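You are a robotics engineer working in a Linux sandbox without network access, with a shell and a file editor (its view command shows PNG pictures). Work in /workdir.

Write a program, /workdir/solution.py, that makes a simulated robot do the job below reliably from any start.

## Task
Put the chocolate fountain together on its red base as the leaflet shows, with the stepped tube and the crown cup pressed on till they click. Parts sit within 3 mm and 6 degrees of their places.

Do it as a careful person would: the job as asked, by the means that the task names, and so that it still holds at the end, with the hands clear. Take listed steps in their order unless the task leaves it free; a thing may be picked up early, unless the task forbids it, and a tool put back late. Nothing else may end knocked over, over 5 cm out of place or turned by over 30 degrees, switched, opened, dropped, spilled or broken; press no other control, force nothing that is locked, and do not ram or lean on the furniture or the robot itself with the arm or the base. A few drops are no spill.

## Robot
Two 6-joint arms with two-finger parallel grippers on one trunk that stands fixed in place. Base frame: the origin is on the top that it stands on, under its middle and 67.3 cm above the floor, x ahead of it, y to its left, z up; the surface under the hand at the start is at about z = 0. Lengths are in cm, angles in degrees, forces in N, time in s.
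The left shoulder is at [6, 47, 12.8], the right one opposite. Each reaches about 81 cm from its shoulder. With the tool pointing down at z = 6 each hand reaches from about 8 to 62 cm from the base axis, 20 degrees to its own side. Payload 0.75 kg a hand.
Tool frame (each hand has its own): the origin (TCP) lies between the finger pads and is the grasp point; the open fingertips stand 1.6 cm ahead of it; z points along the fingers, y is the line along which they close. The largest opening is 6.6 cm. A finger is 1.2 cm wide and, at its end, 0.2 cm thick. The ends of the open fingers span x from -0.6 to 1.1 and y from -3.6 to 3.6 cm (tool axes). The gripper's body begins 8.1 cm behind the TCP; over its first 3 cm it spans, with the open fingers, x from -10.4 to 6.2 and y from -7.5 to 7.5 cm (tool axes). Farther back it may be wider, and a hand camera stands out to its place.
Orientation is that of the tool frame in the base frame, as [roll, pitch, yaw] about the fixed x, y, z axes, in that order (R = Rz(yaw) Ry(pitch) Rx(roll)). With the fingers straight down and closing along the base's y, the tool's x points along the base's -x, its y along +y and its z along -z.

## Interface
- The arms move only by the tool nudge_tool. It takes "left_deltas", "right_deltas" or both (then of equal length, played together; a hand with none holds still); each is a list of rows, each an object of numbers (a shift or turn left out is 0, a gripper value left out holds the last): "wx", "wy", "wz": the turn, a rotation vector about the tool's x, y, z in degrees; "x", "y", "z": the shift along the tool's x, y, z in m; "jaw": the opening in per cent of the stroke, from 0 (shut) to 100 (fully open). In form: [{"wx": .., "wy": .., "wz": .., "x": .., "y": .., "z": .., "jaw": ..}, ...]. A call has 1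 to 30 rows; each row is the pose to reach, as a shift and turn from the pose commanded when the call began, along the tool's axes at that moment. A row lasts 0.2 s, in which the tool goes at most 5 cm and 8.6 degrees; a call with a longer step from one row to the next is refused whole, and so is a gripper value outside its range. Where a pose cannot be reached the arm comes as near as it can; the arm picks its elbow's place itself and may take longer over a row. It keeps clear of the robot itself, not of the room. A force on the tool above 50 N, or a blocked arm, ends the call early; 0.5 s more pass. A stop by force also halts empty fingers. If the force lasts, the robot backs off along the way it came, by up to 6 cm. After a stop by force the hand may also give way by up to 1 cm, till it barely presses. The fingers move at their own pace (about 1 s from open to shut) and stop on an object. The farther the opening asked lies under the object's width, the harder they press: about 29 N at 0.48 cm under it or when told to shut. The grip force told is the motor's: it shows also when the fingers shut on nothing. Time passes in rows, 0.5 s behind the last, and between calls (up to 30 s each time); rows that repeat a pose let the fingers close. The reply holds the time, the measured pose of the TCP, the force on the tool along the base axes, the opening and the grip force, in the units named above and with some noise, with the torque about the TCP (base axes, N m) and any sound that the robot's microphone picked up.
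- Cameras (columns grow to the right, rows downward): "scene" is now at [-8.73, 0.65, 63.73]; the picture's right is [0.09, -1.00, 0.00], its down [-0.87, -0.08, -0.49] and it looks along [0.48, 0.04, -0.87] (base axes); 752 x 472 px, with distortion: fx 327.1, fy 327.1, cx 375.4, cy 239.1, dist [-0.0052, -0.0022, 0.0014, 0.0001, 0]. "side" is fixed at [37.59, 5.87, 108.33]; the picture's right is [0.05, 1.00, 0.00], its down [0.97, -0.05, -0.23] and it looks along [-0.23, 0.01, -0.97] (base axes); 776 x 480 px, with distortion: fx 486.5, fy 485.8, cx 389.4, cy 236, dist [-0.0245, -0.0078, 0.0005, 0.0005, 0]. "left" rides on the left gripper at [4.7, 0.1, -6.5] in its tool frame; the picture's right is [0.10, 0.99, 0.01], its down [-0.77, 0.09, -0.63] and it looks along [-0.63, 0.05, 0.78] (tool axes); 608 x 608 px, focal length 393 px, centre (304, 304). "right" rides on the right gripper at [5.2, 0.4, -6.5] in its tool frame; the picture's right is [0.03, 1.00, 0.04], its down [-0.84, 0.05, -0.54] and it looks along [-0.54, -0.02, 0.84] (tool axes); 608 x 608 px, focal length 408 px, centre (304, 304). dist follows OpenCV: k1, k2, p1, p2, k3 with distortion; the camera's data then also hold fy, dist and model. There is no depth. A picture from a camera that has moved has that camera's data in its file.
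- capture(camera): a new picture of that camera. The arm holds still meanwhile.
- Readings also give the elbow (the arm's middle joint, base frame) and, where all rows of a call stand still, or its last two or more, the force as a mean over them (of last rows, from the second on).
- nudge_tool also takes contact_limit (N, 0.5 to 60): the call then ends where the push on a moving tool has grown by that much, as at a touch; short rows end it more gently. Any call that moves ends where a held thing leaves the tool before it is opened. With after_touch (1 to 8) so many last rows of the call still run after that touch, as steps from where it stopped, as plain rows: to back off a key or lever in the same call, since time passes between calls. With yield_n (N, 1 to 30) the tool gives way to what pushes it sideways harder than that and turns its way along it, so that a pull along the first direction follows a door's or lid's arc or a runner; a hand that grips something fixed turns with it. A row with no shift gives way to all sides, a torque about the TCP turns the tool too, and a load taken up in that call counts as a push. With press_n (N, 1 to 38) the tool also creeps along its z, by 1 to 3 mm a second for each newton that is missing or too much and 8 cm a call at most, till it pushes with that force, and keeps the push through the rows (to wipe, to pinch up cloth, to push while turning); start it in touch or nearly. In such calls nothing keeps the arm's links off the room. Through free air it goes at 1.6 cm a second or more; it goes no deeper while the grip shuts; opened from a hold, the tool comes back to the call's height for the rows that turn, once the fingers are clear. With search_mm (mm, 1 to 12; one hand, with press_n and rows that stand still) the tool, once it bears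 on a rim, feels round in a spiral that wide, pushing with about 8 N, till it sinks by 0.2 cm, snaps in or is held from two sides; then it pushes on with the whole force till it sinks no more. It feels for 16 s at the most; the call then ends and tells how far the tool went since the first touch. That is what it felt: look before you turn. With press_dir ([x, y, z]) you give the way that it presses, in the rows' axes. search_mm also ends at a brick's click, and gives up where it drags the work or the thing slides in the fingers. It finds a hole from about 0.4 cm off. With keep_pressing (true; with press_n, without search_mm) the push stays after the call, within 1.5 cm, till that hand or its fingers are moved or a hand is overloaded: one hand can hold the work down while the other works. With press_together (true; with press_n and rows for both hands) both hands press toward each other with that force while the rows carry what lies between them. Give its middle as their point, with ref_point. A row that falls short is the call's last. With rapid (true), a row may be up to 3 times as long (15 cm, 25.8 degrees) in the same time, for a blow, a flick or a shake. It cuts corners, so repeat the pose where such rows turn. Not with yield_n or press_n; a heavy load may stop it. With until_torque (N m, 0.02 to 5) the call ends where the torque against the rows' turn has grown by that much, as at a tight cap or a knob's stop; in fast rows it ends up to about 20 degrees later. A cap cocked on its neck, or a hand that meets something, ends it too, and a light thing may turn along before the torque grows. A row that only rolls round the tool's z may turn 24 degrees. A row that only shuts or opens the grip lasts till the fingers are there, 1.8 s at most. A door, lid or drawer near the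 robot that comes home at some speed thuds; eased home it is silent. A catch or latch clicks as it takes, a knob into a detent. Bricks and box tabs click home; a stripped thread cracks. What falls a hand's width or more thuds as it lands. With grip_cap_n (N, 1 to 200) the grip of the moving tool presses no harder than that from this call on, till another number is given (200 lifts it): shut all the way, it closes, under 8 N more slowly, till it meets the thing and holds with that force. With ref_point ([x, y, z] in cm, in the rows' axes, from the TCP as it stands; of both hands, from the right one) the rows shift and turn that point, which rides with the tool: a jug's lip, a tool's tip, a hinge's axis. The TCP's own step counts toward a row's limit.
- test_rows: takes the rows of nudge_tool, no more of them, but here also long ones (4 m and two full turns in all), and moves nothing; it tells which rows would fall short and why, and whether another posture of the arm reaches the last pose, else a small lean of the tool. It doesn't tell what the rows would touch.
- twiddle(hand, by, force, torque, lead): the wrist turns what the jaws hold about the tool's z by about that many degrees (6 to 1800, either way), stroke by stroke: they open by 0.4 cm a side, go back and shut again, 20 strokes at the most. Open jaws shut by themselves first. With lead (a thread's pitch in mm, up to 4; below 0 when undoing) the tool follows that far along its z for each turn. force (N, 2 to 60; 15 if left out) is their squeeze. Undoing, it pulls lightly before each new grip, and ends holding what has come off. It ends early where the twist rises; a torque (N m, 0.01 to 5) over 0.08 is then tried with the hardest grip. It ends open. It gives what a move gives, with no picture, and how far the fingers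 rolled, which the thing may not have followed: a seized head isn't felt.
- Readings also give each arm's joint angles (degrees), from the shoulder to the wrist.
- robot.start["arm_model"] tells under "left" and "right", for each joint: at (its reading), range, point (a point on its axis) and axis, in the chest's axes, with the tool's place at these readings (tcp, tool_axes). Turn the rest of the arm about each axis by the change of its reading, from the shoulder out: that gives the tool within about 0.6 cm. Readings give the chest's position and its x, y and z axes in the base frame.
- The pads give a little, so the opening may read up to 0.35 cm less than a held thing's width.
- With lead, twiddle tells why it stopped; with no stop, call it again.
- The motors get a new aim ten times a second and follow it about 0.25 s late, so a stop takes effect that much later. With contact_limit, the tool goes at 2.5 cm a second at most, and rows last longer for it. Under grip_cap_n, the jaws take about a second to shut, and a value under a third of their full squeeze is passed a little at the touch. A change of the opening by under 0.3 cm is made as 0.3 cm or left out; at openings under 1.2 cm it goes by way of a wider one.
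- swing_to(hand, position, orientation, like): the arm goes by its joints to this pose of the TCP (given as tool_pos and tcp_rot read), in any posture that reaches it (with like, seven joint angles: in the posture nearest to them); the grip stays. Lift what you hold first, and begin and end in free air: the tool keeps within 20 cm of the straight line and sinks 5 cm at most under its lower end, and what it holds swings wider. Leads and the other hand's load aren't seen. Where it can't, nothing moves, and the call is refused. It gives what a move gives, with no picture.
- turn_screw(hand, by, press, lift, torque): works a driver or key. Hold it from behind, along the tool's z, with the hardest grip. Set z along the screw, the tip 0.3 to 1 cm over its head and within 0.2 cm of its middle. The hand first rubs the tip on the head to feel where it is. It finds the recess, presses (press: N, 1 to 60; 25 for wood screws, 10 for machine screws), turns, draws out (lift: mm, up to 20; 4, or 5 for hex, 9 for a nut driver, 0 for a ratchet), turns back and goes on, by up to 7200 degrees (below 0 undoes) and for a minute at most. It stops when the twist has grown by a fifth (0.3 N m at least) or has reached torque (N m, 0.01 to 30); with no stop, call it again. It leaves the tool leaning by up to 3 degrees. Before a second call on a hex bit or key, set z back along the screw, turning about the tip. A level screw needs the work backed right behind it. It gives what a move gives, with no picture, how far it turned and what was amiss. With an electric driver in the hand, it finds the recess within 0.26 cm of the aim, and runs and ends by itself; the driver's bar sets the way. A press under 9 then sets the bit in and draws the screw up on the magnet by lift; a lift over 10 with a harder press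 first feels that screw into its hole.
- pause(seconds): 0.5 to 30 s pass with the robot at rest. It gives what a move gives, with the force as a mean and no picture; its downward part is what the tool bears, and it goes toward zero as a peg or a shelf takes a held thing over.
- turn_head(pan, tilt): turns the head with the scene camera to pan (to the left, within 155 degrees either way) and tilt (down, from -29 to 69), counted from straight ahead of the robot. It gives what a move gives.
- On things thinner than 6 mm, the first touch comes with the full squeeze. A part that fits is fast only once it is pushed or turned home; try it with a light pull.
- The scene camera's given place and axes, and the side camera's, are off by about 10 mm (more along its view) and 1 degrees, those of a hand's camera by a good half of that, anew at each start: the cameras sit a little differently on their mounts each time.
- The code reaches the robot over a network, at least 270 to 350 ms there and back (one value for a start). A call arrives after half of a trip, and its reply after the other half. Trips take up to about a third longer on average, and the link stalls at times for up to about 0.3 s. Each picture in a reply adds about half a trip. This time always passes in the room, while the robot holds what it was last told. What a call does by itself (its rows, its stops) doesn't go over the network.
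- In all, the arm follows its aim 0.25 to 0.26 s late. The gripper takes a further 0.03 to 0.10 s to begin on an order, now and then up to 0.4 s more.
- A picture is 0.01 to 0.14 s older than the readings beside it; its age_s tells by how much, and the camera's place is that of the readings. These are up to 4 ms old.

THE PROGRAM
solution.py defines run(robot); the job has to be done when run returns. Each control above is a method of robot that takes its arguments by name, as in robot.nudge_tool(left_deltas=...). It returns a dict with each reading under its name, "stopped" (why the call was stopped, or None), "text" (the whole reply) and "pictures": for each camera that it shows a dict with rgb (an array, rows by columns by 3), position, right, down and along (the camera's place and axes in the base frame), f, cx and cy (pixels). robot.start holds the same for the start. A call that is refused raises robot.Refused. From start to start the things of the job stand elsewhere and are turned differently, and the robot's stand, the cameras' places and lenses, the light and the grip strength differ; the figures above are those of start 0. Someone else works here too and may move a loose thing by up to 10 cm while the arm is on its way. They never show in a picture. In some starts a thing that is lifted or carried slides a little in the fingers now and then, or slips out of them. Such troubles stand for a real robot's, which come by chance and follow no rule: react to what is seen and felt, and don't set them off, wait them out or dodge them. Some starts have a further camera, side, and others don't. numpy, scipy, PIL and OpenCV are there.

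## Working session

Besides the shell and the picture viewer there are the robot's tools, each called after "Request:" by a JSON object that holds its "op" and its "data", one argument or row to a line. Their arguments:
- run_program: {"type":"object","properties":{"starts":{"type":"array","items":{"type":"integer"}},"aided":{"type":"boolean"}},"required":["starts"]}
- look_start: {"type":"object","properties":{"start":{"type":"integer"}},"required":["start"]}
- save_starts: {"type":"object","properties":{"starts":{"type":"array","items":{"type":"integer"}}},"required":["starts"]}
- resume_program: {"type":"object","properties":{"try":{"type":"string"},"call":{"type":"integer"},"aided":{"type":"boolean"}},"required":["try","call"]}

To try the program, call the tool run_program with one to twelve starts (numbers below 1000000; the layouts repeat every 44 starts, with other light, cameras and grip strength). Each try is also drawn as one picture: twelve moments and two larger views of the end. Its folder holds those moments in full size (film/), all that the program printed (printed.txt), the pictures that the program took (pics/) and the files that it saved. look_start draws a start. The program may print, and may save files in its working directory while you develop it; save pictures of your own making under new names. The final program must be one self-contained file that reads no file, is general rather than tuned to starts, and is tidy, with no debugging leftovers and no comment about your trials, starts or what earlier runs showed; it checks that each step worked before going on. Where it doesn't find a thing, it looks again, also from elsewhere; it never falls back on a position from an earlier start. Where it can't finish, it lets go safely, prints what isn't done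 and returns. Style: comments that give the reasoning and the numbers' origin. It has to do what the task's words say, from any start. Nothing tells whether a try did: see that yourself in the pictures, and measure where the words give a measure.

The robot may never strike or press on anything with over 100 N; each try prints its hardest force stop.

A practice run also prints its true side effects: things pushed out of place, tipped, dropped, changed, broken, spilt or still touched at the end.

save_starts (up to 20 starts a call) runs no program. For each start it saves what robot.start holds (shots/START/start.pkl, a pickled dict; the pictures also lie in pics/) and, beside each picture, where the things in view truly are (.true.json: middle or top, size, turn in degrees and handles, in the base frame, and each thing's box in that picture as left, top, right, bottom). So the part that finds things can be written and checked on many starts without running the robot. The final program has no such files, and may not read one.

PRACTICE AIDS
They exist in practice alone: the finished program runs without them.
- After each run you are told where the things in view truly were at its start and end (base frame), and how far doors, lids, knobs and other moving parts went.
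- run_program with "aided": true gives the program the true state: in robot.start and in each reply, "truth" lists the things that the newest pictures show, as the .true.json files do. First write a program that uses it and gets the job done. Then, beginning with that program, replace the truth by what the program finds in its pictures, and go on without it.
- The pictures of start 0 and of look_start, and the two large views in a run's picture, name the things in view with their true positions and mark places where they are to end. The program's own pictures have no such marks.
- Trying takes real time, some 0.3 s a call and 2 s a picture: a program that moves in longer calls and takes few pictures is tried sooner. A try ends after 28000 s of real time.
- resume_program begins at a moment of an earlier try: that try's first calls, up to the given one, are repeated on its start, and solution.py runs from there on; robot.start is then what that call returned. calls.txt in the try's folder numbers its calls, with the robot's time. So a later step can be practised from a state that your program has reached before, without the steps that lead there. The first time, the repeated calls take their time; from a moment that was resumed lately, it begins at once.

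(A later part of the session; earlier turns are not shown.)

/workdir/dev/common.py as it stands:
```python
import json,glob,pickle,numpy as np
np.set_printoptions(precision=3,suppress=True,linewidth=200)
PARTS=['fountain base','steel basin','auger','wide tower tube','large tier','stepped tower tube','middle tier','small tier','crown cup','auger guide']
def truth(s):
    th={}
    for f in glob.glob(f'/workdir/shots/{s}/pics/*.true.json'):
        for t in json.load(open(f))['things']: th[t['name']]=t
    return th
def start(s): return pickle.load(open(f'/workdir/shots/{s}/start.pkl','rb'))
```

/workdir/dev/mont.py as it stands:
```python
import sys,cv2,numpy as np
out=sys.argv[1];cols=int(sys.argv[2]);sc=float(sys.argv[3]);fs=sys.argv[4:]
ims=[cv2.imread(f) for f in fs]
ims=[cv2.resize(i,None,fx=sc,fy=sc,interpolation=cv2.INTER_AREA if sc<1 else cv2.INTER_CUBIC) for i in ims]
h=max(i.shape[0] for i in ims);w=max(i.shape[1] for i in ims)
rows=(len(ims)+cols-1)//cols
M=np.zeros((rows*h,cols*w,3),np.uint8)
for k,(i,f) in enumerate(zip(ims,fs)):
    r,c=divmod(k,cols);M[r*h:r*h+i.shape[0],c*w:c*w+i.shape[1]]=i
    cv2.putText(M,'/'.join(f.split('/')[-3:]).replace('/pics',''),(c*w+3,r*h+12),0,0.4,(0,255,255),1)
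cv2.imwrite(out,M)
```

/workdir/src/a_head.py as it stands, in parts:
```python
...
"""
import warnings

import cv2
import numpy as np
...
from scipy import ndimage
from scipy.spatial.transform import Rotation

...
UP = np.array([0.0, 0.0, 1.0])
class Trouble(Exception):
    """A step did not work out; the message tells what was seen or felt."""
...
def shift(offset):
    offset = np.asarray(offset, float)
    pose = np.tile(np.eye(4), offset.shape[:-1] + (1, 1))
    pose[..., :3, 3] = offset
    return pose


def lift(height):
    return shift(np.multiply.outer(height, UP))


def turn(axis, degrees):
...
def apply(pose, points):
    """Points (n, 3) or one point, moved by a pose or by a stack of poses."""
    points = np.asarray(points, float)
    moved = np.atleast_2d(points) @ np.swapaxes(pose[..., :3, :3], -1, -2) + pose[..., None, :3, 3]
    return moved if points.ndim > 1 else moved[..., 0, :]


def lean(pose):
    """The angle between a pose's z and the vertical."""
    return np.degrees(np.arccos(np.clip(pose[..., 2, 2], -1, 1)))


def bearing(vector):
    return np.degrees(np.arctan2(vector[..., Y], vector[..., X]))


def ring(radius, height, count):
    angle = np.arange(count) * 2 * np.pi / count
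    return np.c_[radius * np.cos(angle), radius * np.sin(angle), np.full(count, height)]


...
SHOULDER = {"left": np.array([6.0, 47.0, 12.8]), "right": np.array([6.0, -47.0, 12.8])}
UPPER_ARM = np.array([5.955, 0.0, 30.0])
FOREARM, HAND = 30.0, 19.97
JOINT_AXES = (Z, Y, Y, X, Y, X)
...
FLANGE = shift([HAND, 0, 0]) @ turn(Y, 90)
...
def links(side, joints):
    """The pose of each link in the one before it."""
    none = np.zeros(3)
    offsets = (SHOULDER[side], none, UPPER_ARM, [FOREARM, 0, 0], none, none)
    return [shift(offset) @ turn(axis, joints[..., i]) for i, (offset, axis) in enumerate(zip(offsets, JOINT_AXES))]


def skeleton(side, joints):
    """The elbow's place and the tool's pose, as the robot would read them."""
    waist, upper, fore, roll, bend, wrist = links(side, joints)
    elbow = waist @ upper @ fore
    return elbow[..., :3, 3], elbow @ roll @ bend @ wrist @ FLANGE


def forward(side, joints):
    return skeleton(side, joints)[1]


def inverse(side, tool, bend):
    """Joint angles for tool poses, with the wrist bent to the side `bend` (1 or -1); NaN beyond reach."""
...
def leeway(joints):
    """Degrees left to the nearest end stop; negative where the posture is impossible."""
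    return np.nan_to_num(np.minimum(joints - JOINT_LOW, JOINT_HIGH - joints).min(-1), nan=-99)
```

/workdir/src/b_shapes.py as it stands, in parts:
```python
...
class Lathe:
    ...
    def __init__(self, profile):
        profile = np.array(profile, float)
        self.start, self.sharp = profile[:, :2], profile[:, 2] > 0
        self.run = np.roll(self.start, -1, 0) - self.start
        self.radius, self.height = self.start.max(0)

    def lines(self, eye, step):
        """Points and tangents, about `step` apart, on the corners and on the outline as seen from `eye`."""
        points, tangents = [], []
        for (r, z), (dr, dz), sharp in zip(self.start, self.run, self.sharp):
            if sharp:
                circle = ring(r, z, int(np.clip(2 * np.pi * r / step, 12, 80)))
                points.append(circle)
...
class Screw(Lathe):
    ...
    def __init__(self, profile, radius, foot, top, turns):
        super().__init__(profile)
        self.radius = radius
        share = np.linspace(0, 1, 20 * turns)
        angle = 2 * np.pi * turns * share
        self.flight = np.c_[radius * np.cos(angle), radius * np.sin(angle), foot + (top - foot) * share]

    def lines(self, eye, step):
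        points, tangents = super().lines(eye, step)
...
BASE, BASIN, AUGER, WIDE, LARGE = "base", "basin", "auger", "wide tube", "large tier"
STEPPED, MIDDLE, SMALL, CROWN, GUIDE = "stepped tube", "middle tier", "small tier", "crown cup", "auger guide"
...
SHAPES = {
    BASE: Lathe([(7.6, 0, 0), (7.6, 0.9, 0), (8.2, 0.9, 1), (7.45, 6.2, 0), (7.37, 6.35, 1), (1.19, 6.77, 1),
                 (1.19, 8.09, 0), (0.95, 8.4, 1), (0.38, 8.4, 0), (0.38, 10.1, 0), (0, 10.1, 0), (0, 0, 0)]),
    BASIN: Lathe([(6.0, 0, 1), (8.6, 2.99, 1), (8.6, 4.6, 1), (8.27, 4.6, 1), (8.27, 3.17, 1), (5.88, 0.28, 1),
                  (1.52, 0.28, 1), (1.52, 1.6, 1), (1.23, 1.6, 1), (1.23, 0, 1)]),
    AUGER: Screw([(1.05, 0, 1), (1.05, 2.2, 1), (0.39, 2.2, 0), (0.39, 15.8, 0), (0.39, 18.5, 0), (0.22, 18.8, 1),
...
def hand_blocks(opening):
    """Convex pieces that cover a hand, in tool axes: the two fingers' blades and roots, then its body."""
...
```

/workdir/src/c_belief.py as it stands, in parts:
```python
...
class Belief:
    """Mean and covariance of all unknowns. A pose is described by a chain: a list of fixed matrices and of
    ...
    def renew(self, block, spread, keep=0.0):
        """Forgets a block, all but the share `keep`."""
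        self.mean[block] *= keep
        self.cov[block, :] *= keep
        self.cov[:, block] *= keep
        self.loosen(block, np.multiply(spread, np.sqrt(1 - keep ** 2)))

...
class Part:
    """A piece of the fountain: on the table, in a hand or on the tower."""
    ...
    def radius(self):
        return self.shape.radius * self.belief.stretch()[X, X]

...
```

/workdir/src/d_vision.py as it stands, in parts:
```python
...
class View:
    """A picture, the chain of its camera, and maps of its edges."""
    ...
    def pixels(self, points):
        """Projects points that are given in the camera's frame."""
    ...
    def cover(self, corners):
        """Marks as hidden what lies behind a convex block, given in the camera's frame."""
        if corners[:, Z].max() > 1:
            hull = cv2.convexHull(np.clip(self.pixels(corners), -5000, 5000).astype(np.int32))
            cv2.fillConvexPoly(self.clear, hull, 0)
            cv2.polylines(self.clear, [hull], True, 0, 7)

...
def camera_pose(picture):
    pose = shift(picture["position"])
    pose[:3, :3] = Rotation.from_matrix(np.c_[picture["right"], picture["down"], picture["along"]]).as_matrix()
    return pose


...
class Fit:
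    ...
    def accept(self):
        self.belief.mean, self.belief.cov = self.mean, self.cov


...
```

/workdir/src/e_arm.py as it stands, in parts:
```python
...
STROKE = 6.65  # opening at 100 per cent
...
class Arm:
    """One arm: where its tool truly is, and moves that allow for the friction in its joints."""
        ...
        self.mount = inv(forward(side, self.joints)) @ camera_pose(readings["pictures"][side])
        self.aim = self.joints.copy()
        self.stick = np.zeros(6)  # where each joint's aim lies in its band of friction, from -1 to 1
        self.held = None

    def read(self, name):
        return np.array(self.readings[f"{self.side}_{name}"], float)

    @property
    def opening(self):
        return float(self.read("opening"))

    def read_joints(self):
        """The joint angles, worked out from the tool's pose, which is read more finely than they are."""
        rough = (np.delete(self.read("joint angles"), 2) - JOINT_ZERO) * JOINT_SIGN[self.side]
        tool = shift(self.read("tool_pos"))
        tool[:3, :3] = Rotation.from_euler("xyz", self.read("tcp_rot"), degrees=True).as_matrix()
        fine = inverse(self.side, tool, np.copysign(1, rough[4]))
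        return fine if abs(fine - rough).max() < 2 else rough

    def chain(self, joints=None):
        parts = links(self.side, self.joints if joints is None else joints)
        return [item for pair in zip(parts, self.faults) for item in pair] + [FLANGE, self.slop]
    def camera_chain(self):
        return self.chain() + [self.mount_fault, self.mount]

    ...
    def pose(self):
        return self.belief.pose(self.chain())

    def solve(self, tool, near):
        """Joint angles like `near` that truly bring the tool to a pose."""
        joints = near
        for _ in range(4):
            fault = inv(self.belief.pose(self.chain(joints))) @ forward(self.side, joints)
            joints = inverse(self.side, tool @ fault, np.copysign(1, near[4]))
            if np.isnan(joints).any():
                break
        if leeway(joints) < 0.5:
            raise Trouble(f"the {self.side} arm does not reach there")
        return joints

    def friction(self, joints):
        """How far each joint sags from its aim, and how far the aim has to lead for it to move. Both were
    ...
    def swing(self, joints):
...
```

View /workdir/start0/pics/000_scene.png

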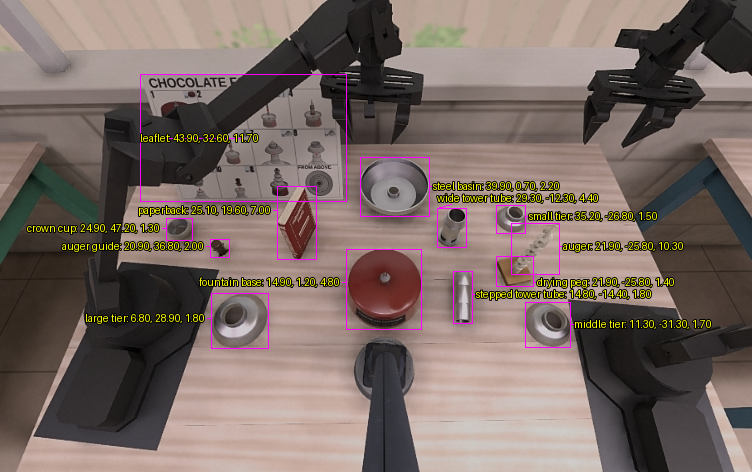

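View /workdir/start0/pics/000_side.png

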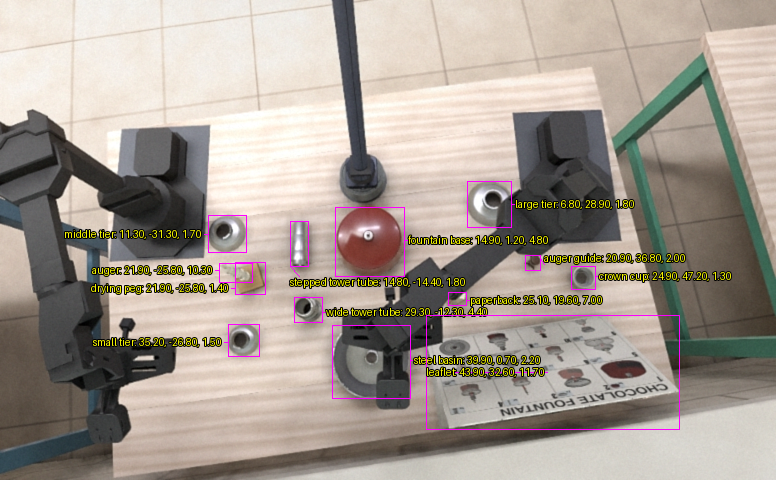

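```bash
cd /workdir && python3 - <<'E'
import sys;sys.path.insert(0,'dev')
from common import *
import collections
c=collections.defaultdict(list)
for s in range(60):
    for n,t in truth(s).items():
        if n not in PARTS: c[n].append(s)
for n,v in c.items(): print(n,v if len(v)<30 else len(v))
print(truth(35)['leaflet']);print(truth(35)['auger']);print(truth(35)['stepped tower tube']);print(truth(35)['fountain base'])
st=start(35);print(st.keys());print({k:v for k,v in st['pictures']['scene'].items() if k!='rgb'})
log,pics,T=pickle.load(open('runs/006_start35/log.pkl','rb'));print(T['auger'],T['stepped tower tube'])
E
python3 dev/mont.py v/m.png 2 1 shots/35/pics/000_scene.png shots/35/pics/000_side.png; cat runs/007_start35/calls.txt | tail -5
```

```text
paperback [0, 28, 33, 39, 40, 44]
drying peg 58
leaflet 48
cream can [1, 4, 6, 9, 26, 31, 34, 37, 45, 48, 50, 53]
can of lime seltzer [3, 22, 40, 47]
clogged air filter [3, 6, 11, 38, 47, 50, 55]
jar of sprinkles [6, 8, 13, 14, 20, 24, 35, 50, 52, 57, 58]
box of waffle mix [10, 18, 21, 24, 29, 30, 33, 34, 36, 42, 54]
pint of strawberry ice cream [15, 16, 20, 26, 29, 32, 42, 59]
bottle of water [19, 23, 29, 40, 43]
{'name': 'leaflet', 'centre': [69.3, 20.6, 11.9], 'size': [38.8, 17.8, 24.5], 'yaw': -99.0, 'tilt': 0, 'foot_top_z': [-0.4, 24.1], 'box': [0, 335, 217, 608]}
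{'name': 'auger', 'centre': [46.3, -41.6, 9.1], 'size': [2.0, 2.0, 16.5], 'yaw': -123.0, 'tilt': 0, 'foot_top_z': [0.9, 17.4]}
{'name': 'stepped tower tube', 'centre': [27.1, -26.9, 1.3], 'size': [3.5, 3.5, 9.0], 'yaw': -38.0, 'tilt': 93, 'foot_top_z': [-0.7, 3.3]}
{'name': 'fountain base', 'centre': [16.5, -2.2, 4.1], 'size': [14.4, 14.4, 8.9], 'yaw': 159.0, 'tilt': 0, 'foot_top_z': [-0.4, 8.5]}
dict_keys(['stopped', 'text', 'clock', 'left_tool_pos', 'left_tcp_rot', 'left_wrist_force', 'left_torque', 'left_opening', 'left_grasp_force', 'left_joint angles', 'left_elbow', 'right_tool_pos', 'right_tcp_rot', 'right_wrist_force', 'right_torque', 'right_opening', 'right_grasp_force', 'right_joint angles', 'right_elbow', 'chest position', 'chest axes', 'head pan, tilt', 'pictures', 'arm_model'])
{'position': array([-8.56, -1.22, 63.96]), 'right': array([-0.162, -0.987,  0.   ]), 'down': array([-0.847,  0.139, -0.513]), 'along': array([ 0.506, -0.083, -0.858]), 'f': 391.9, 'cx': 365.9, 'cy': 234.3, 'fy': 391.3, 'dist': array([-0.014, -0.02 , -0.001,  0.   ,  0.   ]), 'model': 'radial', 'age_s': 0.044}
{'name': 'auger', 'centre': [46.3, -41.6, 9.1], 'size': [2.0, 2.0, 16.5], 'yaw': -123.0, 'tilt': 0, 'foot_top_z': [0.9, 17.4]} {'name': 'stepped tower tube', 'centre': [27.1, -26.9, 1.3], 'size': [3.5, 3.5, 9.0], 'yaw': -38.0, 'tilt': 93, 'foot_top_z': [-0.7, 3.3]}
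81 81.3 s capture
82 84.4 s swing_to
83 84.8 s capture
84 86.6 s swing_to
85 86.9 s capture
```

View /workdir/v/m.png

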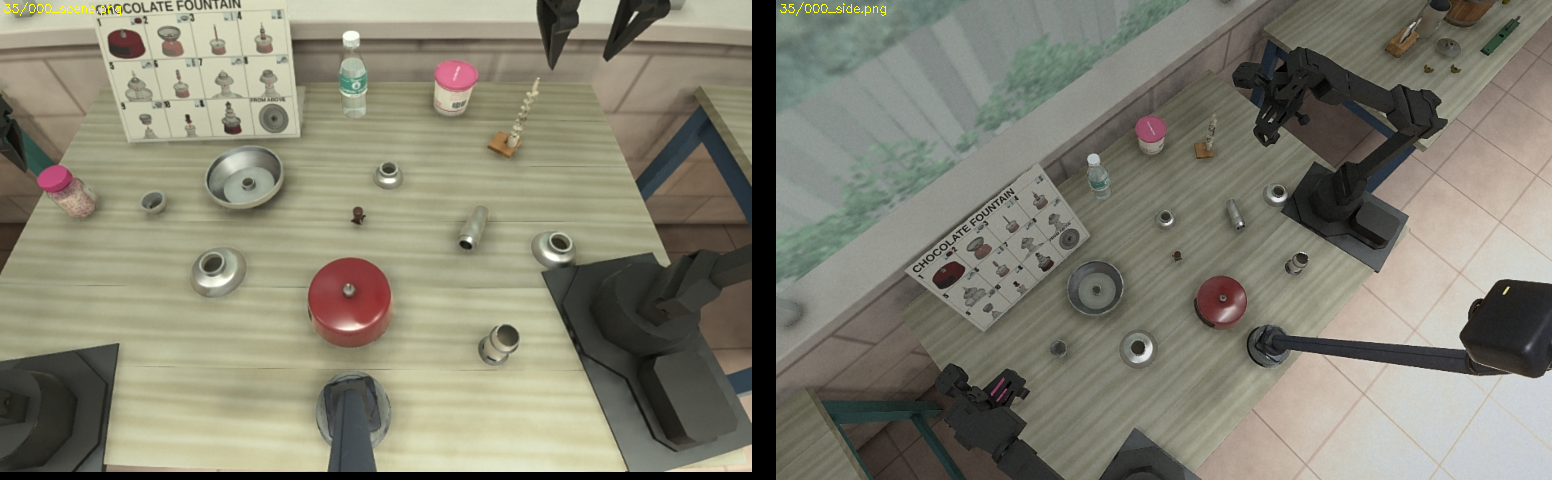

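```bash
cd /workdir && sed -i 's/^from scipy.spatial.transform import Rotation/from scipy.spatial import cKDTree\nfrom scipy.spatial.transform import Rotation/' src/a_head.py && cat > src/f_room.py <<'E'
# ---------------------------------------------------------------------------------------------- free room

# Balls that cover a hand, as x, y, z in tool axes and radius. A finger's y counts from half the opening.
HAND_BALLS = np.array([[0, 0, -16, 4], [0, 0, -12, 4], [-4, 0, -10.5, 3], [-8, 0, -10.5, 3.3], [3.5, 0, -8.5, 1.5],
                       [5.2, 0, -7, 1.4], *([0, y, -8.2, 2.8] for y in (-5.4, -1.8, 1.8, 5.4))])
FINGER_BALLS = np.array([[0.3, 0.6, 0, 0.3], [0, 1.1, -2.4, 1.5], [0, 1.6, -4.6, 2.2]])
# The camera's pole leans back from the origin to the head; each arm has a turret and a box behind it.
FIXED_BALLS = np.vstack([
    np.linspace([0, 0, 4, 3.5], [-12, 0, 60, 3.5], 16), [[0, 0, 0, 6.5], [-10, 0, 64, 9]],
    *(np.array([[0, 0, -9, 9.5], [0, 0, -1, 7.5], [-13, 0, -10, 8.5]]) + [*at, 0] for at in SHOULDER.values())])


def balls_between(first, last, count, radius):
    centres = np.moveaxis(np.linspace(first, last, count), 0, -2)
    return np.concatenate([centres, np.full(centres.shape[:-1] + (1,), radius)], -1)


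def moved_balls(pose, balls):
    centres = apply(pose, balls[:, :3])
    return np.concatenate([centres, np.broadcast_to(balls[:, 3:], centres.shape[:-1] + (1,))], -1)


def part_balls(part):
    """Balls that cover a part, in its own frame."""
    if part.radius < 2.9:
        return balls_between(UP * part.radius / 2, UP * (part.height - part.radius / 2), 7, part.radius)
    thick = part.height / 2
    return np.c_[ring(part.radius - 0.7 * thick, thick, 12), np.full(12, 1.1 * thick)]


def arm_balls(side, joints, opening, load=None):
    """Balls that cover the upper arm, the forearm and the hand with its load."""
    elbow, tool = skeleton(side, joints)
    fingers = FINGER_BALLS + [0, opening / 2, 0, 0]
    hand = np.vstack([HAND_BALLS, fingers, fingers * [1, -1, 1, 1]] + ([] if load is None else [load]))
    return (balls_between(np.broadcast_to(SHOULDER[side], elbow.shape), elbow, 5, 6.0),
            balls_between(elbow, apply(tool, -HAND * UP), 7, 3.8), moved_balls(tool, hand))


def gap(balls, others):
    """The least distance between two sets of balls."""
    one, two = balls[..., :3], others[..., :3]
    square = (one ** 2).sum(-1)[..., None] + (two ** 2).sum(-1)[..., None, :] - 2 * one @ np.swapaxes(two, -1, -2)
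    return (np.sqrt(np.maximum(square, 0)) - balls[..., 3:] - others[..., None, :, 3]).min((-1, -2))


class Room:
    """All that an arm must keep clear of: the table, points on things, and balls on the rest of the robot."""

    FAR = 6.0  # distances beyond this are all the same to the planner

    def __init__(self, side, table, points, balls):
        self.side, self.table, self.tree = side, table, cKDTree(points)
        self.balls = np.vstack([FIXED_BALLS, balls])

    def clearance(self, joints, opening, load=None):
        upper, fore, hand = arm_balls(self.side, joints, opening, load)
        own = np.concatenate([fore, hand], -2)
        things = self.tree.query(own[..., :3], eps=0.05, distance_upper_bound=self.FAR + 4)[0]
        things = (np.minimum(things, own[..., Z] - self.table + 0.5) - own[..., 3]).min(-1)
        itself = gap(hand, np.concatenate([upper, fore[..., :5, :]], -2)) + 1.5
        return np.minimum(np.minimum(things, self.FAR), np.minimum(gap(own, self.balls), itself))

    def ease(self, joints, opening, load=None):
        """How well an arm works in a posture, from 0 (not at all) to 1: it should be clear of things, off its
        end stops, and straight neither in the wrist nor in the elbow, where small moves need large turns."""
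        ease = np.nan_to_num(np.minimum((abs(joints[..., 4]) - 8) / 25, (joints[..., 2] + 68) / 25), nan=-1)
        ease = np.clip(np.minimum(ease, (leeway(joints) - 4) / 15), 0, 1)
        possible = ease > 0
        if possible.any():
            ease[possible] *= np.clip(self.clearance(joints[possible], opening, load) / 2, 0, 1) ** 0.5
        return ease

    def best(self, tools, opening, liking=1.0, load=None):
        """Of several ways (a stack of lists of tool poses) the easiest: its ease, its index and its joints."""
        joints = np.array([inverse(self.side, tools, bend) for bend in (1, -1)])
        smooth = np.nan_to_num(abs(np.diff(joints, axis=2)), nan=999).max((2, 3), initial=0) < 50
        joints[~smooth | (np.asarray(liking) <= 0)] = np.nan
        untwisted = 1 - 0.1 * np.nan_to_num(abs(joints[:, :, 0, 3:]).sum(-1)) / 360
        ease = self.ease(joints, opening, load).min(-1) * untwisted * liking
        bend, index = np.unravel_index(ease.argmax(), ease.shape)
        return ease[bend, index], index, joints[bend, index]

    def route(self, start, goal, opening, load=None):
        """Postures by which the arm gets from start to goal: directly, or by one or two drawn at random."""
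        ends = self.clearance(np.array([start, goal]), opening, load)

        def clear(first, last):
            way = np.linspace(first, last, int(abs((last - first) * [3, 3, 3, 1, 1.5, 1]).max() / 8) + 2)
            # 4 cm of air are asked for, less close to an end that has less itself.
            away = abs(way[:, None] - [start, goal]).max(-1)
            return (self.clearance(way, opening, load) > np.minimum((ends - 0.5 + away / 15).min(-1), 4)).all()

        def length(*postures):
            return norm(np.diff(postures, axis=0) * [3, 3, 3, 1, 1.5, 1], axis=-1).sum()

        if clear(start, goal):
            return [goal]
        dice = np.random.default_rng(0)
        from_start, from_goal = [], []
        for scatter in (10, 20, 35, 50):
            vias = start + dice.uniform(-0.2, 1.2, (60, 1)).clip(0, 1) * (goal - start)
            vias += scatter * (dice.standard_normal((60, 6)) + [0, -0.7, -0.7, 0, 0, 0])  # mostly raised
            for via in sorted(vias[leeway(vias) > 5], key=lambda posture: length(start, posture, goal)):
                if via[2] < -70 or abs(via[4]) < 5 or (skeleton(self.side, np.r_[0, via[1:]])[1] @ inv(FLANGE))[X, 3] < 12:
                    continue
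                reached, leads_on = clear(start, via), clear(via, goal)
                if reached and leads_on:
                    return [via, goal]
                if reached or leads_on:
                    (from_start if reached else from_goal).append(via)
            pairs = [(one, two) for one in from_start for two in from_goal]
            for one, two in sorted(pairs, key=lambda pair: length(start, *pair, goal))[:60]:
                if clear(one, two):
                    return [one, two, goal]
        raise Trouble(f"the {self.side} arm finds no free way")


E
cat > dev/build.sh <<'E'
#!/bin/bash
# usage: build.sh [extra files appended after src]
cd /workdir; cat src/*.py "$@" > solution.py; python3 -m py_compile solution.py
E
chmod +x dev/build.sh
cat > dev/load.py <<'E'
import glob,sys
sys.path.insert(0,'/workdir/dev')
for _f in sorted(glob.glob('/workdir/src/*.py')): exec(compile(open(_f).read(),_f,'exec'))
from common import *
NAMES=dict(zip([BASE,BASIN,AUGER,WIDE,LARGE,STEPPED,MIDDLE,SMALL,CROWN,GUIDE],PARTS))
E
cat > dev/t1.py <<'E'
from load import *
import time
ims=[]
for s in (35,0):
    st=start(s);b=Belief();rd=dict(st);arms={h:Arm(None,h,b,rd) for h in('left','right')}
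    for c in('scene','side'):
        p=st['pictures'][c];v=View(p,[camera_pose(p)]);im=p['rgb'][...,::-1].copy()
        B=np.vstack([FIXED_BALLS]+[np.vstack(arm_balls(h,a.joints,6.6)) for h,a in arms.items()])
        P=apply(inv(camera_pose(p)),B[:,:3]);px=v.pixels(P)
        for q,u,r in zip(P,px,B[:,3]):
            if q[2]>12: cv2.circle(im,tuple(u.astype(int).tolist()),int(r*p['f']/q[2]),(0,255,0),1)
        ims.append(cv2.resize(im,(776,480)))
cv2.imwrite('v/m.png',np.vstack([np.hstack(ims[:2]),np.hstack(ims[2:])]))
E
python3 dev/t1.py
```

```text
(no output)
```

View /workdir/v/m.png

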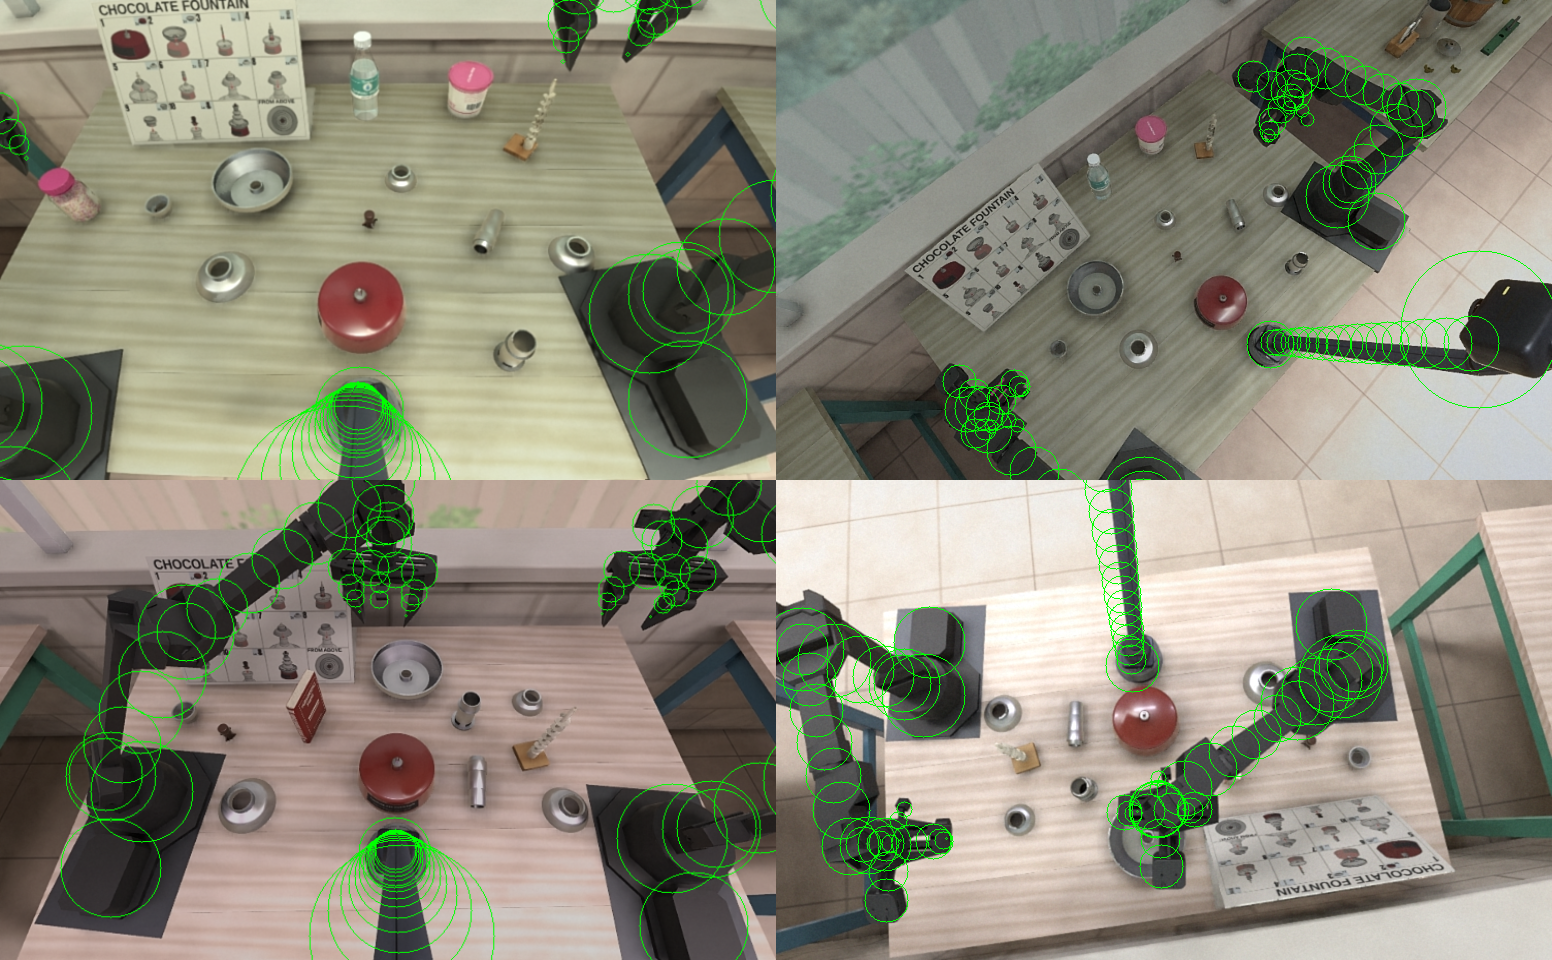

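```bash
cd /workdir && python3 - <<'E'
import re
p='src/f_room.py';s=open(p).read()
s=s.replace("""[[0, 0, -16, 4], [0, 0, -12, 4], [-4, 0, -10.5, 3], [-8, 0, -10.5, 3.3], [3.5, 0, -8.5, 1.5],
                       [5.2, 0, -7, 1.4], *([0, y, -8.2, 2.8] for y in (-5.4, -1.8, 1.8, 5.4))])""","""[[0, 0, -16, 4], [0, 0, -12, 4], [-4, 0, -11, 3], [-8, 0, -10.7, 3], [-9.5, 0, -12.5, 3],
                       [3.5, 0, -8.5, 1.5], [5.2, 0, -7, 1.4], *([0, y, -8.2, 2.8] for y in (-5.4, -1.8, 1.8, 5.4))])""")
s=s.replace("np.linspace([0, 0, 4, 3.5], [-12, 0, 60, 3.5], 16), [[0, 0, 0, 6.5], [-10, 0, 64, 9]]","np.linspace([0, 0, 4, 3.5], [-15, 0, 60, 2.5], 16), [[0, 0, 0, 6.5], [-13, 0, 65, 8]]")
s=s.replace("""    return (balls_between(np.broadcast_to(SHOULDER[side], elbow.shape), elbow, 5, 6.0),
""","""    waist, upper = links(side, joints)[:2]
    return (moved_balls(waist @ upper, balls_between(0 * UP, UPPER_ARM[Z] * UP, 6, 5.5)),
""")
open(p,'w').write(s)
E
cat > src/g_cell.py <<'E'
# ---------------------------------------------------------------------------------------------- work cell

PARKED = np.array([0.0, -35, 10, 0, 90, 0])  # drawn back and high, out of the other arm's way
BALL_CORNERS = np.vstack([ring(1, 0, 8), ring(0.7, 0.7, 6), ring(0.7, -0.7, 6), UP, -UP])


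class Cell:
    """The robot among the things: taking pictures, measuring parts in them, and getting about."""

    def __init__(self, robot):
        self.robot, self.belief, self.readings = robot, Belief(), dict(robot.start)
        self.arms = {side: Arm(robot, side, self.belief, self.readings) for side in SHOULDER}
        self.parts = {name: Part(name, self.belief) for name in SHAPES}
        self.scene_fault = self.belief.add([0.7, 0.7, 1.3, 0.013, 0.013, 0.013])  # its stated error
        self.clutter = np.zeros((0, 3))  # points on the things that are no parts

    @property
    def table(self):
        return self.belief.mean[self.belief.table][Z]

    def known(self, *without):
        return [part for part in self.parts.values() if part.known and part not in without]

    def other(self, arm):
        return next(other for other in self.arms.values() if other is not arm)

    def look(self, camera, picture=None):
        """A view from a camera, in which all that the robot hides is marked."""
        picture = picture or self.robot.capture(camera=camera)["pictures"][camera]
        carrier = self.arms.get(camera)
        view = View(picture, carrier.camera_chain() if carrier else [camera_pose(picture), self.scene_fault])
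        into_camera = inv(self.belief.pose(view.chain))
        balls = [FIXED_BALLS]
        for arm in self.arms.values():
            fingers, body = hand_blocks(arm.opening)
            for block in fingers if arm is carrier else fingers + body:
                view.cover(apply(into_camera @ arm.pose, block))
            balls += arm_balls(arm.side, arm.joints, arm.opening)[:2]
        for ball in moved_balls(into_camera, np.vstack(balls)):
            if ball[Z] > 3 * ball[3]:
                view.cover(ball[:3] + ball[3] * BALL_CORNERS)
        return view

    def fit(self, view, part):
        return Fit(view, part, self.known(part))

    def measure(self, view, *parts):
        """Corrects the belief by each part that the view shows where it is expected; gives those parts."""
        seen = []
        for part in parts:
            fit = self.fit(view, part)
            if fit.good:
                fit.accept()
                seen.append(part)
        return seen

    def room(self, arm, *without, other_at=None):
        """What is in an arm's way, leaving out some parts."""
        stretch, other = self.belief.stretch(), self.other(arm)
        points = [apply(part.pose @ stretch, part.shape.skin) for part in self.known(arm.held, *without)]
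        balls = arm_balls(other.side, other.posture if other_at is None else other_at, other.opening)
        return Room(arm.side, self.table, np.vstack([self.clutter, [0, 0, 0], *points]), np.vstack(balls))

    def travel(self, arm, goal):
        """Takes an arm through free room to a posture."""
        load = moved_balls(inv(arm.pose) @ arm.held.pose, part_balls(arm.held)) if arm.held else None
        start = arm.posture
        route = self.room(arm).route(start, goal, arm.opening, load)
        stops = []
        for first, last in zip([start] + route, route):
            # swing_to refuses wide arcs, so the way is cut into pieces.
            count = int(abs((last - first) * [1, 1, 1, 0.5, 0.7, 0.3]).max() / 50) + 1
            stops += list(np.linspace(first, last, count + 1)[1:] + arm.joints - start)
        for joints in stops[:-1] + [arm.solve(forward(arm.side, goal), goal)]:
            arm.swing(joints - arm.friction(joints)[0])

    def park(self, arm):
        if abs(arm.posture - PARKED).max() > 8:
            self.travel(arm, PARKED)

    def viewpoint(self, arm, room, target, distances, slopes, liking):
        """The easiest posture that aims an arm's camera at a point, or None; `liking` rates the camera's places."""
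        distance, slope, heading, roll = (grid.ravel() for grid in
                                          np.meshgrid(distances, slopes, np.arange(0, 360, 15), (0, 180)))
        # The target is put 8 degrees off the picture's middle, on the side away from the fingers.
        camera = (shift(target) @ turn(Z, heading) @ turn(Y, 90 + slope) @ lift(-distance) @ turn(Z, 90 + roll)
                  @ turn(X, -8))
        ease, _, joints = room.best((camera @ inv(arm.mount))[:, None], arm.opening, liking(camera[:, :3, 3]))
        return joints[0] if ease > 0 else None


E
cat > src/i_plan.py <<'E'
# ---------------------------------------------------------------------------------------------- planning

# The leaflet's order. For each part: what it sits on, and how high its foot then is over that one's foot.
SEATS = {BASIN: (BASE, 6.77), AUGER: (BASE, 8.4), WIDE: (BASIN, 0.28), LARGE: (WIDE, 4.75), STEPPED: (WIDE, 8.2),
         MIDDLE: (STEPPED, 1.25), SMALL: (STEPPED, 5.35), CROWN: (STEPPED, 9.2), GUIDE: (CROWN, 1.2)}
# For each part: the height of the plain round stretch by which it is taken, the best slope of the fingers (0 is
# level with the camera below, 90 straight down, more has the camera on top), and the other slopes that will do.
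GRIPS = {BASIN: (1.1, 105, (72, 80, 90, 98, 112, 118, 123)),
         AUGER: (17.2, 45, (5, 15, 25, 35, 55, 65)),
         WIDE: (8.2, 25, (0, 10, 18, 32)),
         LARGE: (3.2, 32, (26, 29, 35)),
         STEPPED: (4.8, 25, (5, 12, 18, 32)),
         MIDDLE: (2.9, 36, (28, 32, 42)),
         SMALL: (2.6, 40, (30, 34, 48, 56)),
         CROWN: (2.3, 60, (31, 35, 42, 50, 70, 80, 90)),
         GUIDE: (3.4, 50, (26, 32, 40, 60, 70, 80, 90))}
PINCH = np.array([0.3, 0, 1.0])  # the fingers meet at their tips, so things are taken there and not at the TCP
SPINS = np.arange(0.0, 360, 10)
HOVER = 6.0  # from this far back the camera has a part well in sight, and the fingers are still clear of it


class Grip:
    """A way to hold a part. The part is round, so the hand may come from any side: that is the spin."""

    def __init__(self, part, slope):
        height, best, _ = GRIPS[part.name]
        width, _, tall, _ = np.diag(part.belief.stretch())
        self.part, self.slope, self.height = part, slope, height * tall
        self.width = 2 * part.shape.radius_at(height) * width
        self.opening = min(self.width + 2.2, STROKE)
        self.liking = 1 / (1 + abs(slope - best) / 100)
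        self.in_hand = shift(PINCH) @ turn(Y, -90 - slope)

    def tool(self, pose, spin):
        return pose @ turn(Z, spin) @ lift(self.height) @ inv(self.in_hand)

    def access(self, room, pose, rise):
        """The easiest way to have the part at a pose: its ease, its spin, and the postures with the fingers
        drawn back, on the part, and with the part raised by half of `rise` and by all of it."""
        spins = SPINS
        if 45 < lean(pose) < 135:  # a lying part is taken from above
            spins = bearing(-pose[Z, :3]) + np.array([-20, -10, 0, 10, 20])
        tool = self.tool(pose, spins)
        ways = np.stack([tool @ lift(-HOVER), tool, lift(rise / 2) @ tool, lift(rise) @ tool], 1)
        ease, index, postures = room.best(ways, self.opening, 1 - abs(tool[:, Z, Y]))
        return Access(ease, spins[index], postures)


E
python3 - <<'E'
p='/workdir/src/a_head.py';s=open(p).read()
s=s.replace("import warnings\n","import warnings\nfrom collections import namedtuple\n")
open(p,'w').write(s)
p='/workdir/src/i_plan.py';s=open(p).read()
s=s.replace("\n\nclass Grip:","\nAccess = namedtuple(\"Access\", \"ease spin postures\")\n\n\nclass Grip:")
open(p,'w').write(s)
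p='/workdir/src/b_shapes.py';s=open(p).read()
s=s.replace("""        self.radius, self.height = self.start.max(0)
""","""        self.radius, self.height = self.start.max(0)
        self.skin = np.vstack([ring(r, z, int(8 * r) + 3) for start, run in zip(self.start, self.run)
                               for r, z in np.linspace(start, start + run, int(norm(run)) + 1, endpoint=False)])

    def radius_at(self, height):
        outside = self.start[:self.start[:, 1].argmax() + 1]
        return np.interp(height, outside[:, 1], outside[:, 0])
""")
s=s.replace("""foot + (top - foot) * share]
""","""foot + (top - foot) * share]
        self.skin = np.vstack([self.skin, self.flight])
""")
open(p,'w').write(s)
p='/workdir/src/e_arm.py';s=open(p).read()
s=s.replace("""    def solve(self""","""    @property
    def posture(self):
        \"\"\"The true joint angles.\"\"\"
        zeros = [self.belief.mean[block][3 + axis] for block, axis in zip(self.faults, JOINT_AXES)]
        return self.joints + np.degrees(zeros)

    def solve(self""")
open(p,'w').write(s)
E
cat > dev/aid.py <<'E'
NAMES=dict(zip([BASE,BASIN,AUGER,WIDE,LARGE,STEPPED,MIDDLE,SMALL,CROWN,GUIDE],['fountain base','steel basin','auger','wide tower tube','large tier','stepped tower tube','middle tier','small tier','crown cup','auger guide']))
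def true_pose(t):
    return shift(t['centre'])@turn(Z,t['yaw'])@turn(Y,t['tilt'])@lift(-t['size'][2]/2)
def from_truth(cell,T,spread=0.03):
    b=cell.belief;have=[n for n in NAMES if NAMES[n] in T]
    b.renew(b.size,[.004,.004]);b.renew(b.table,[0,0,.03,0,0,0])
    b.mean[b.size]=sum(T[NAMES[n]]['size'][0] for n in have)/sum(2*SHAPES[n].radius for n in have),sum(T[NAMES[n]]['size'][2] for n in have)/sum(SHAPES[n].height for n in have)
    b.mean[b.table][2]=z=np.mean([T[NAMES[n]]['foot_top_z'][0] for n in have if n not in(AUGER,STEPPED)])
    for n in have: cell.parts[n].put(None,lift(-z)@true_pose(T[NAMES[n]]),[spread,spread,.03,.003,.003,.03 if n==AUGER else 0])
    pts=[]
    for n,t in T.items():
        if n not in NAMES.values() and n!='drying peg':
            g=np.stack(np.meshgrid(*[np.linspace(-d/2,d/2,int(d/1.5)+2) for d in t['size']]),-1).reshape(-1,3)
            pts.append(apply(shift(t['centre'])@turn(Z,t['yaw']),g))
    if pts: cell.clutter=np.vstack(pts)
E
cat > dev/feas.py <<'E'
from load import *
exec(open('dev/aid.py').read())
import types,time
for s in range(int(sys.argv[1]),int(sys.argv[2])):
    c=Cell(types.SimpleNamespace(start=start(s)));from_truth(c,truth(s));out=[];t0=time.time()
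    for n,(on,h) in SEATS.items():
        p=c.parts[n];sz=c.belief.stretch()[2,2];seat=c.parts[on].pose@lift(h*sz)
        if p.known:
            top=max(apply(q.pose,UP*q.height)[2] for q in c.known(p) if norm(q.pose[:2,3]-seat[:2,3])<1)
            R=[]
            for a in c.arms.values():
                room=c.room(a,p,other_at=PARKED)
                for e in (GRIPS[n][1],*GRIPS[n][2]):
                    g=Grip(p,e);A=g.access(room,p.pose,8);B=g.access(room,seat,top+2-seat[2,3])
                    R.append((min(A.ease,B.ease)*g.liking,a.side[0],e,A.ease,B.ease))
            b=max(R);out.append(f'{b[1]}{b[2]:3d} {b[0]:.2f}' if b[0]>0 else f'!!{max(r[3] for r in R):.1f}/{max(r[4] for r in R):.1f}')
        else: out.append('    ?    ')
        p.put(c.parts[on],lift(h*sz),np.zeros(6))
    print(f'{s:2d}',' | '.join(out),c.parts[BASE].pose[:2,3].round(),round(time.time()-t0,1),flush=True)
E
export OMP_NUM_THREADS=1; python3 dev/feas.py 0 22 > /tmp/a & python3 dev/feas.py 22 44 > /tmp/b; wait; cat /tmp/a /tmp/b
```

```text
 0 l105 0.94 | r 45 0.98 | r 32 0.88 | l 35 0.74 | r 32 0.69 | r 42 0.75 | r 40 0.91 | l 60 0.91 | l 50 0.93 [15.  1.] 1.4
 1 l105 0.94 | r 45 0.97 | r 32 0.88 | l 32 0.92 | r 25 0.94 | r 36 0.91 | r 40 0.91 | r 60 0.98 | l 50 0.94 [24.  3.] 1.3
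 2 r123 0.75 | r 45 0.97 | r 32 0.86 | l 32 0.87 | r 32 0.88 | l 36 0.88 | l 40 0.93 | r 60 0.95 | l 40 0.85 [ 24. -13.] 1.3
 3 l105 0.89 | r 45 0.96 | r 32 0.88 | l 32 0.92 | r 25 0.94 | r 42 0.68 | r 40 0.91 | l 50 0.86 | l 50 0.94 [36. -4.] 1.5
 4 l112 0.84 | r 45 0.96 | r 32 0.88 | l 32 0.88 | l 32 0.24 | r 36 0.90 | l 40 0.92 | r 60 0.88 | l 40 0.85 [34. -7.] 0.8
 5 l105 0.92 | r 45 0.97 | l 32 0.88 | l 32 0.90 | r  5 0.40 | r 36 0.91 | l 40 0.92 | r 60 0.95 | l 50 0.94 [29. -5.] 1.3
 6 l123 0.62 | r 45 0.97 | r 32 0.88 | l 29 0.82 | r  5 0.46 | r 36 0.91 | r 48 0.83 | l 35 0.73 | r 50 0.95 [46. -7.] 1.1
 7 l105 0.93 | r 45 0.96 | r 32 0.88 | l 32 0.90 | r  5 0.63 | r 36 0.92 | l 40 0.91 | l 60 0.96 | r 50 0.97 [34.  4.] 0.9
 8 l112 0.80 | r 45 0.96 | l 32 0.83 | l 32 0.93 | l  5 0.59 | r 36 0.91 | r 40 0.91 | l 42 0.80 | l 40 0.85 [36. -8.] 1.3
 9 l123 0.71 | r 45 0.98 | r 32 0.88 | r 32 0.93 | !!0.0/1.0 | l 32 0.86 | r 40 0.93 | l 35 0.72 | l 32 0.79 [50. -3.] 0.7
10 l105 0.95 | r 45 0.96 | r 32 0.88 | r 35 0.89 | r 25 0.94 | r 36 0.92 | l 40 0.91 | l 50 0.89 | l 50 0.94 [26.  5.] 1.4
11 l123 0.74 | r 15 0.72 | l 25 0.73 | r 26 0.32 | r  5 0.80 | l 36 0.90 | r 30 0.28 | l 35 0.72 | l 32 0.81 [56.  4.] 0.8
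12 r105 0.94 | r 45 0.96 | r 32 0.87 | r 32 0.91 | l  5 0.47 | r 36 0.33 | r 40 0.91 | r 60 0.96 | !!0.9/1.0 [ 16. -28.] 1.0
13 l105 0.90 | r 45 0.96 | l 25 0.78 | l 32 0.93 | r 12 0.61 | l 36 0.91 | r 40 0.92 | l 60 0.96 | l 50 0.94 [35. -3.] 1.3
14 l118 0.78 | r 45 0.98 | r 32 0.88 | l 32 0.87 | r 25 0.94 | r 36 0.89 | l 40 0.94 | r 60 0.97 | l 40 0.86 [38. -7.] 1.2
15 l105 0.95 | r 45 0.96 | r 32 0.85 | r 35 0.88 | r 25 0.94 | r 36 0.92 | r 40 0.93 | l 60 0.95 | r 40 0.86 [33.  7.] 1.1
16 r105 0.94 | r 45 0.93 | r 32 0.88 | l 32 0.89 | r 18 0.89 | r 36 0.90 | r 40 0.91 | l 60 0.96 | r 60 0.88 [25. -4.] 1.3
17 l105 0.95 | r 45 0.97 | r 32 0.88 | l 32 0.89 | r 32 0.60 | r 36 0.91 | r 40 0.92 | l 60 0.96 | l 50 0.95 [18.  3.] 0.9
18 l105 0.94 | r 45 0.98 | r 32 0.88 | l 32 0.91 | r 25 0.94 | r 36 0.91 | r 40 0.91 | l 60 0.89 | l 50 0.94 [25.  5.] 1.3
19 l105 0.91 | r 45 0.97 | r 32 0.88 | l 32 0.92 | l  5 0.80 | l 36 0.90 | r 40 0.92 | l 50 0.84 | l 50 0.94 [24.  1.] 1.4
20 l112 0.83 | r 45 0.97 | r 32 0.88 | l 32 0.91 | r 25 0.94 | r 36 0.91 | l 40 0.92 | r 60 0.95 | l 40 0.85 [36. -7.] 1.3
21 r123 0.76 | r 45 0.96 | l 32 0.88 | l 32 0.91 | r 18 0.74 | r 42 0.84 | r 40 0.92 | l 60 0.95 | l 50 0.94 [28.  4.] 1.3
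22 l105 0.91 | r 45 0.97 | l 32 0.88 | l 32 0.91 | r 12 0.85 | r 36 0.91 | r 40 0.91 | l 60 0.94 | l 50 0.93 [26.  0.] 1.7
23 l112 0.84 | r 45 0.97 | l 32 0.88 | l 32 0.93 | r  5 0.09 | r 36 0.91 | l 40 0.93 | l 50 0.86 | l 50 0.94 [37. -6.] 1.3
24 l123 0.76 | r 45 0.96 | r 25 0.89 | r 32 0.93 | r 25 0.94 | r 36 0.91 | l 34 0.88 | r 50 0.86 | l 40 0.62 [46. -4.] 1.1
25 l105 0.93 | r 15 0.72 | l 32 0.88 | l 32 0.87 | l  5 0.24 | l 36 0.89 | r 30 0.35 | l 60 0.97 | l 60 0.24 [42. 14.] 0.7
26 l105 0.93 | r 45 0.96 | r 32 0.88 | l 32 0.93 | l  5 0.51 | r 42 0.85 | r 40 0.92 | l 60 0.96 | l 50 0.94 [34.  7.] 1.3
27 l123 0.75 | r 45 0.97 | r 32 0.88 | r 32 0.87 | l 25 0.94 | r 36 0.91 | r 40 0.92 | l 35 0.73 | l 32 0.80 [46. -6.] 1.1
28 l105 0.91 | r 45 0.96 | r 32 0.88 | l 32 0.93 | !!0.0/1.0 | r 36 0.89 | r 40 0.91 | r 60 0.96 | l 50 0.93 [27. -2.] 1.0
29 l105 0.91 | r 35 0.86 | r 25 0.76 | l 32 0.93 | r 25 0.94 | r 36 0.92 | l 40 0.91 | l 60 0.95 | l 50 0.94 [40. 10.] 1.2
30 l105 0.93 | r 45 0.96 | r 32 0.88 | l 32 0.93 | r  5 0.80 | r 36 0.91 | r 40 0.91 | l 60 0.95 | r 50 0.95 [19.  4.] 1.5
31 l105 0.93 | r 45 0.96 | r 32 0.88 | l 32 0.92 | r 25 0.94 | r 36 0.91 | l 40 0.92 | r 60 0.95 | l 50 0.94 [26. -8.] 1.2
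32 l105 0.93 | r 45 0.96 | r 32 0.88 | l 26 0.65 | r 25 0.94 | r 36 0.91 | r 40 0.91 | l 70 0.85 | l 50 0.94 [28.  4.] 1.4
33 l105 0.90 | r 45 0.96 | r 32 0.88 | r 32 0.93 | r 18 0.85 | r 36 0.91 | l 40 0.92 | l 50 0.87 | l 50 0.93 [41.  0.] 1.2
34 l118 0.78 | r 45 0.97 | r 32 0.81 | r 32 0.91 | r 25 0.94 | l 36 0.92 | r 40 0.94 | l 42 0.80 | l 40 0.85 [48. -0.] 1.0
35 l105 0.92 | r 45 0.95 | r 32 0.87 | l 32 0.93 | r 25 0.94 | r 42 0.63 | r 40 0.91 | l 60 0.95 | l 50 0.95 [16. -2.] 1.4
36 l105 0.91 | r 45 0.96 | r 32 0.88 | l 32 0.90 | r 25 0.62 | r 36 0.91 | r 40 0.91 | l 60 0.95 | r 50 0.95 [29. -3.] 1.3
37 l105 0.95 | r 45 0.96 | l 32 0.82 | l 32 0.87 | r  5 0.80 | r 36 0.90 | l 48 0.84 | r 42 0.79 | l 50 0.95 [24. 13.] 0.9
38 l105 0.91 | r 45 0.97 | r 32 0.88 | l 32 0.87 | r 18 0.73 | r 42 0.60 | l 40 0.92 | r 60 0.95 | l 50 0.94 [22. -3.] 1.3
39 l105 0.93 | r 45 0.93 | r 32 0.87 | l 32 0.93 | r 12 0.80 | r 36 0.91 | r 40 0.91 | l 60 0.95 | l 50 0.94 [22.  1.] 1.4
40 l105 0.91 | r 45 0.96 | l 32 0.88 | r 32 0.44 | r  5 0.75 | r 36 0.91 | l 40 0.92 | r 60 0.97 | l 50 0.95 [34. -4.] 1.4
41 l105 0.93 | r 45 0.96 | r 32 0.88 | r 32 0.93 | r 25 0.78 | l 36 0.91 | l 40 0.91 | l 60 0.95 | r 50 0.93 [25. -2.] 1.2
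42 l105 0.93 | r 45 0.96 | !!0.0/0.9 | r 35 0.86 | r 25 0.94 | r 36 0.90 | r 40 0.92 | l 70 0.67 | l 50 0.94 [31.  2.] 1.2
43 l105 0.93 | r 35 0.86 | l 32 0.88 | l 32 0.92 | !!0.0/1.0 | r 32 0.81 | l 40 0.91 | l 60 0.95 | l 50 0.93 [39. 13.] 1.3
```

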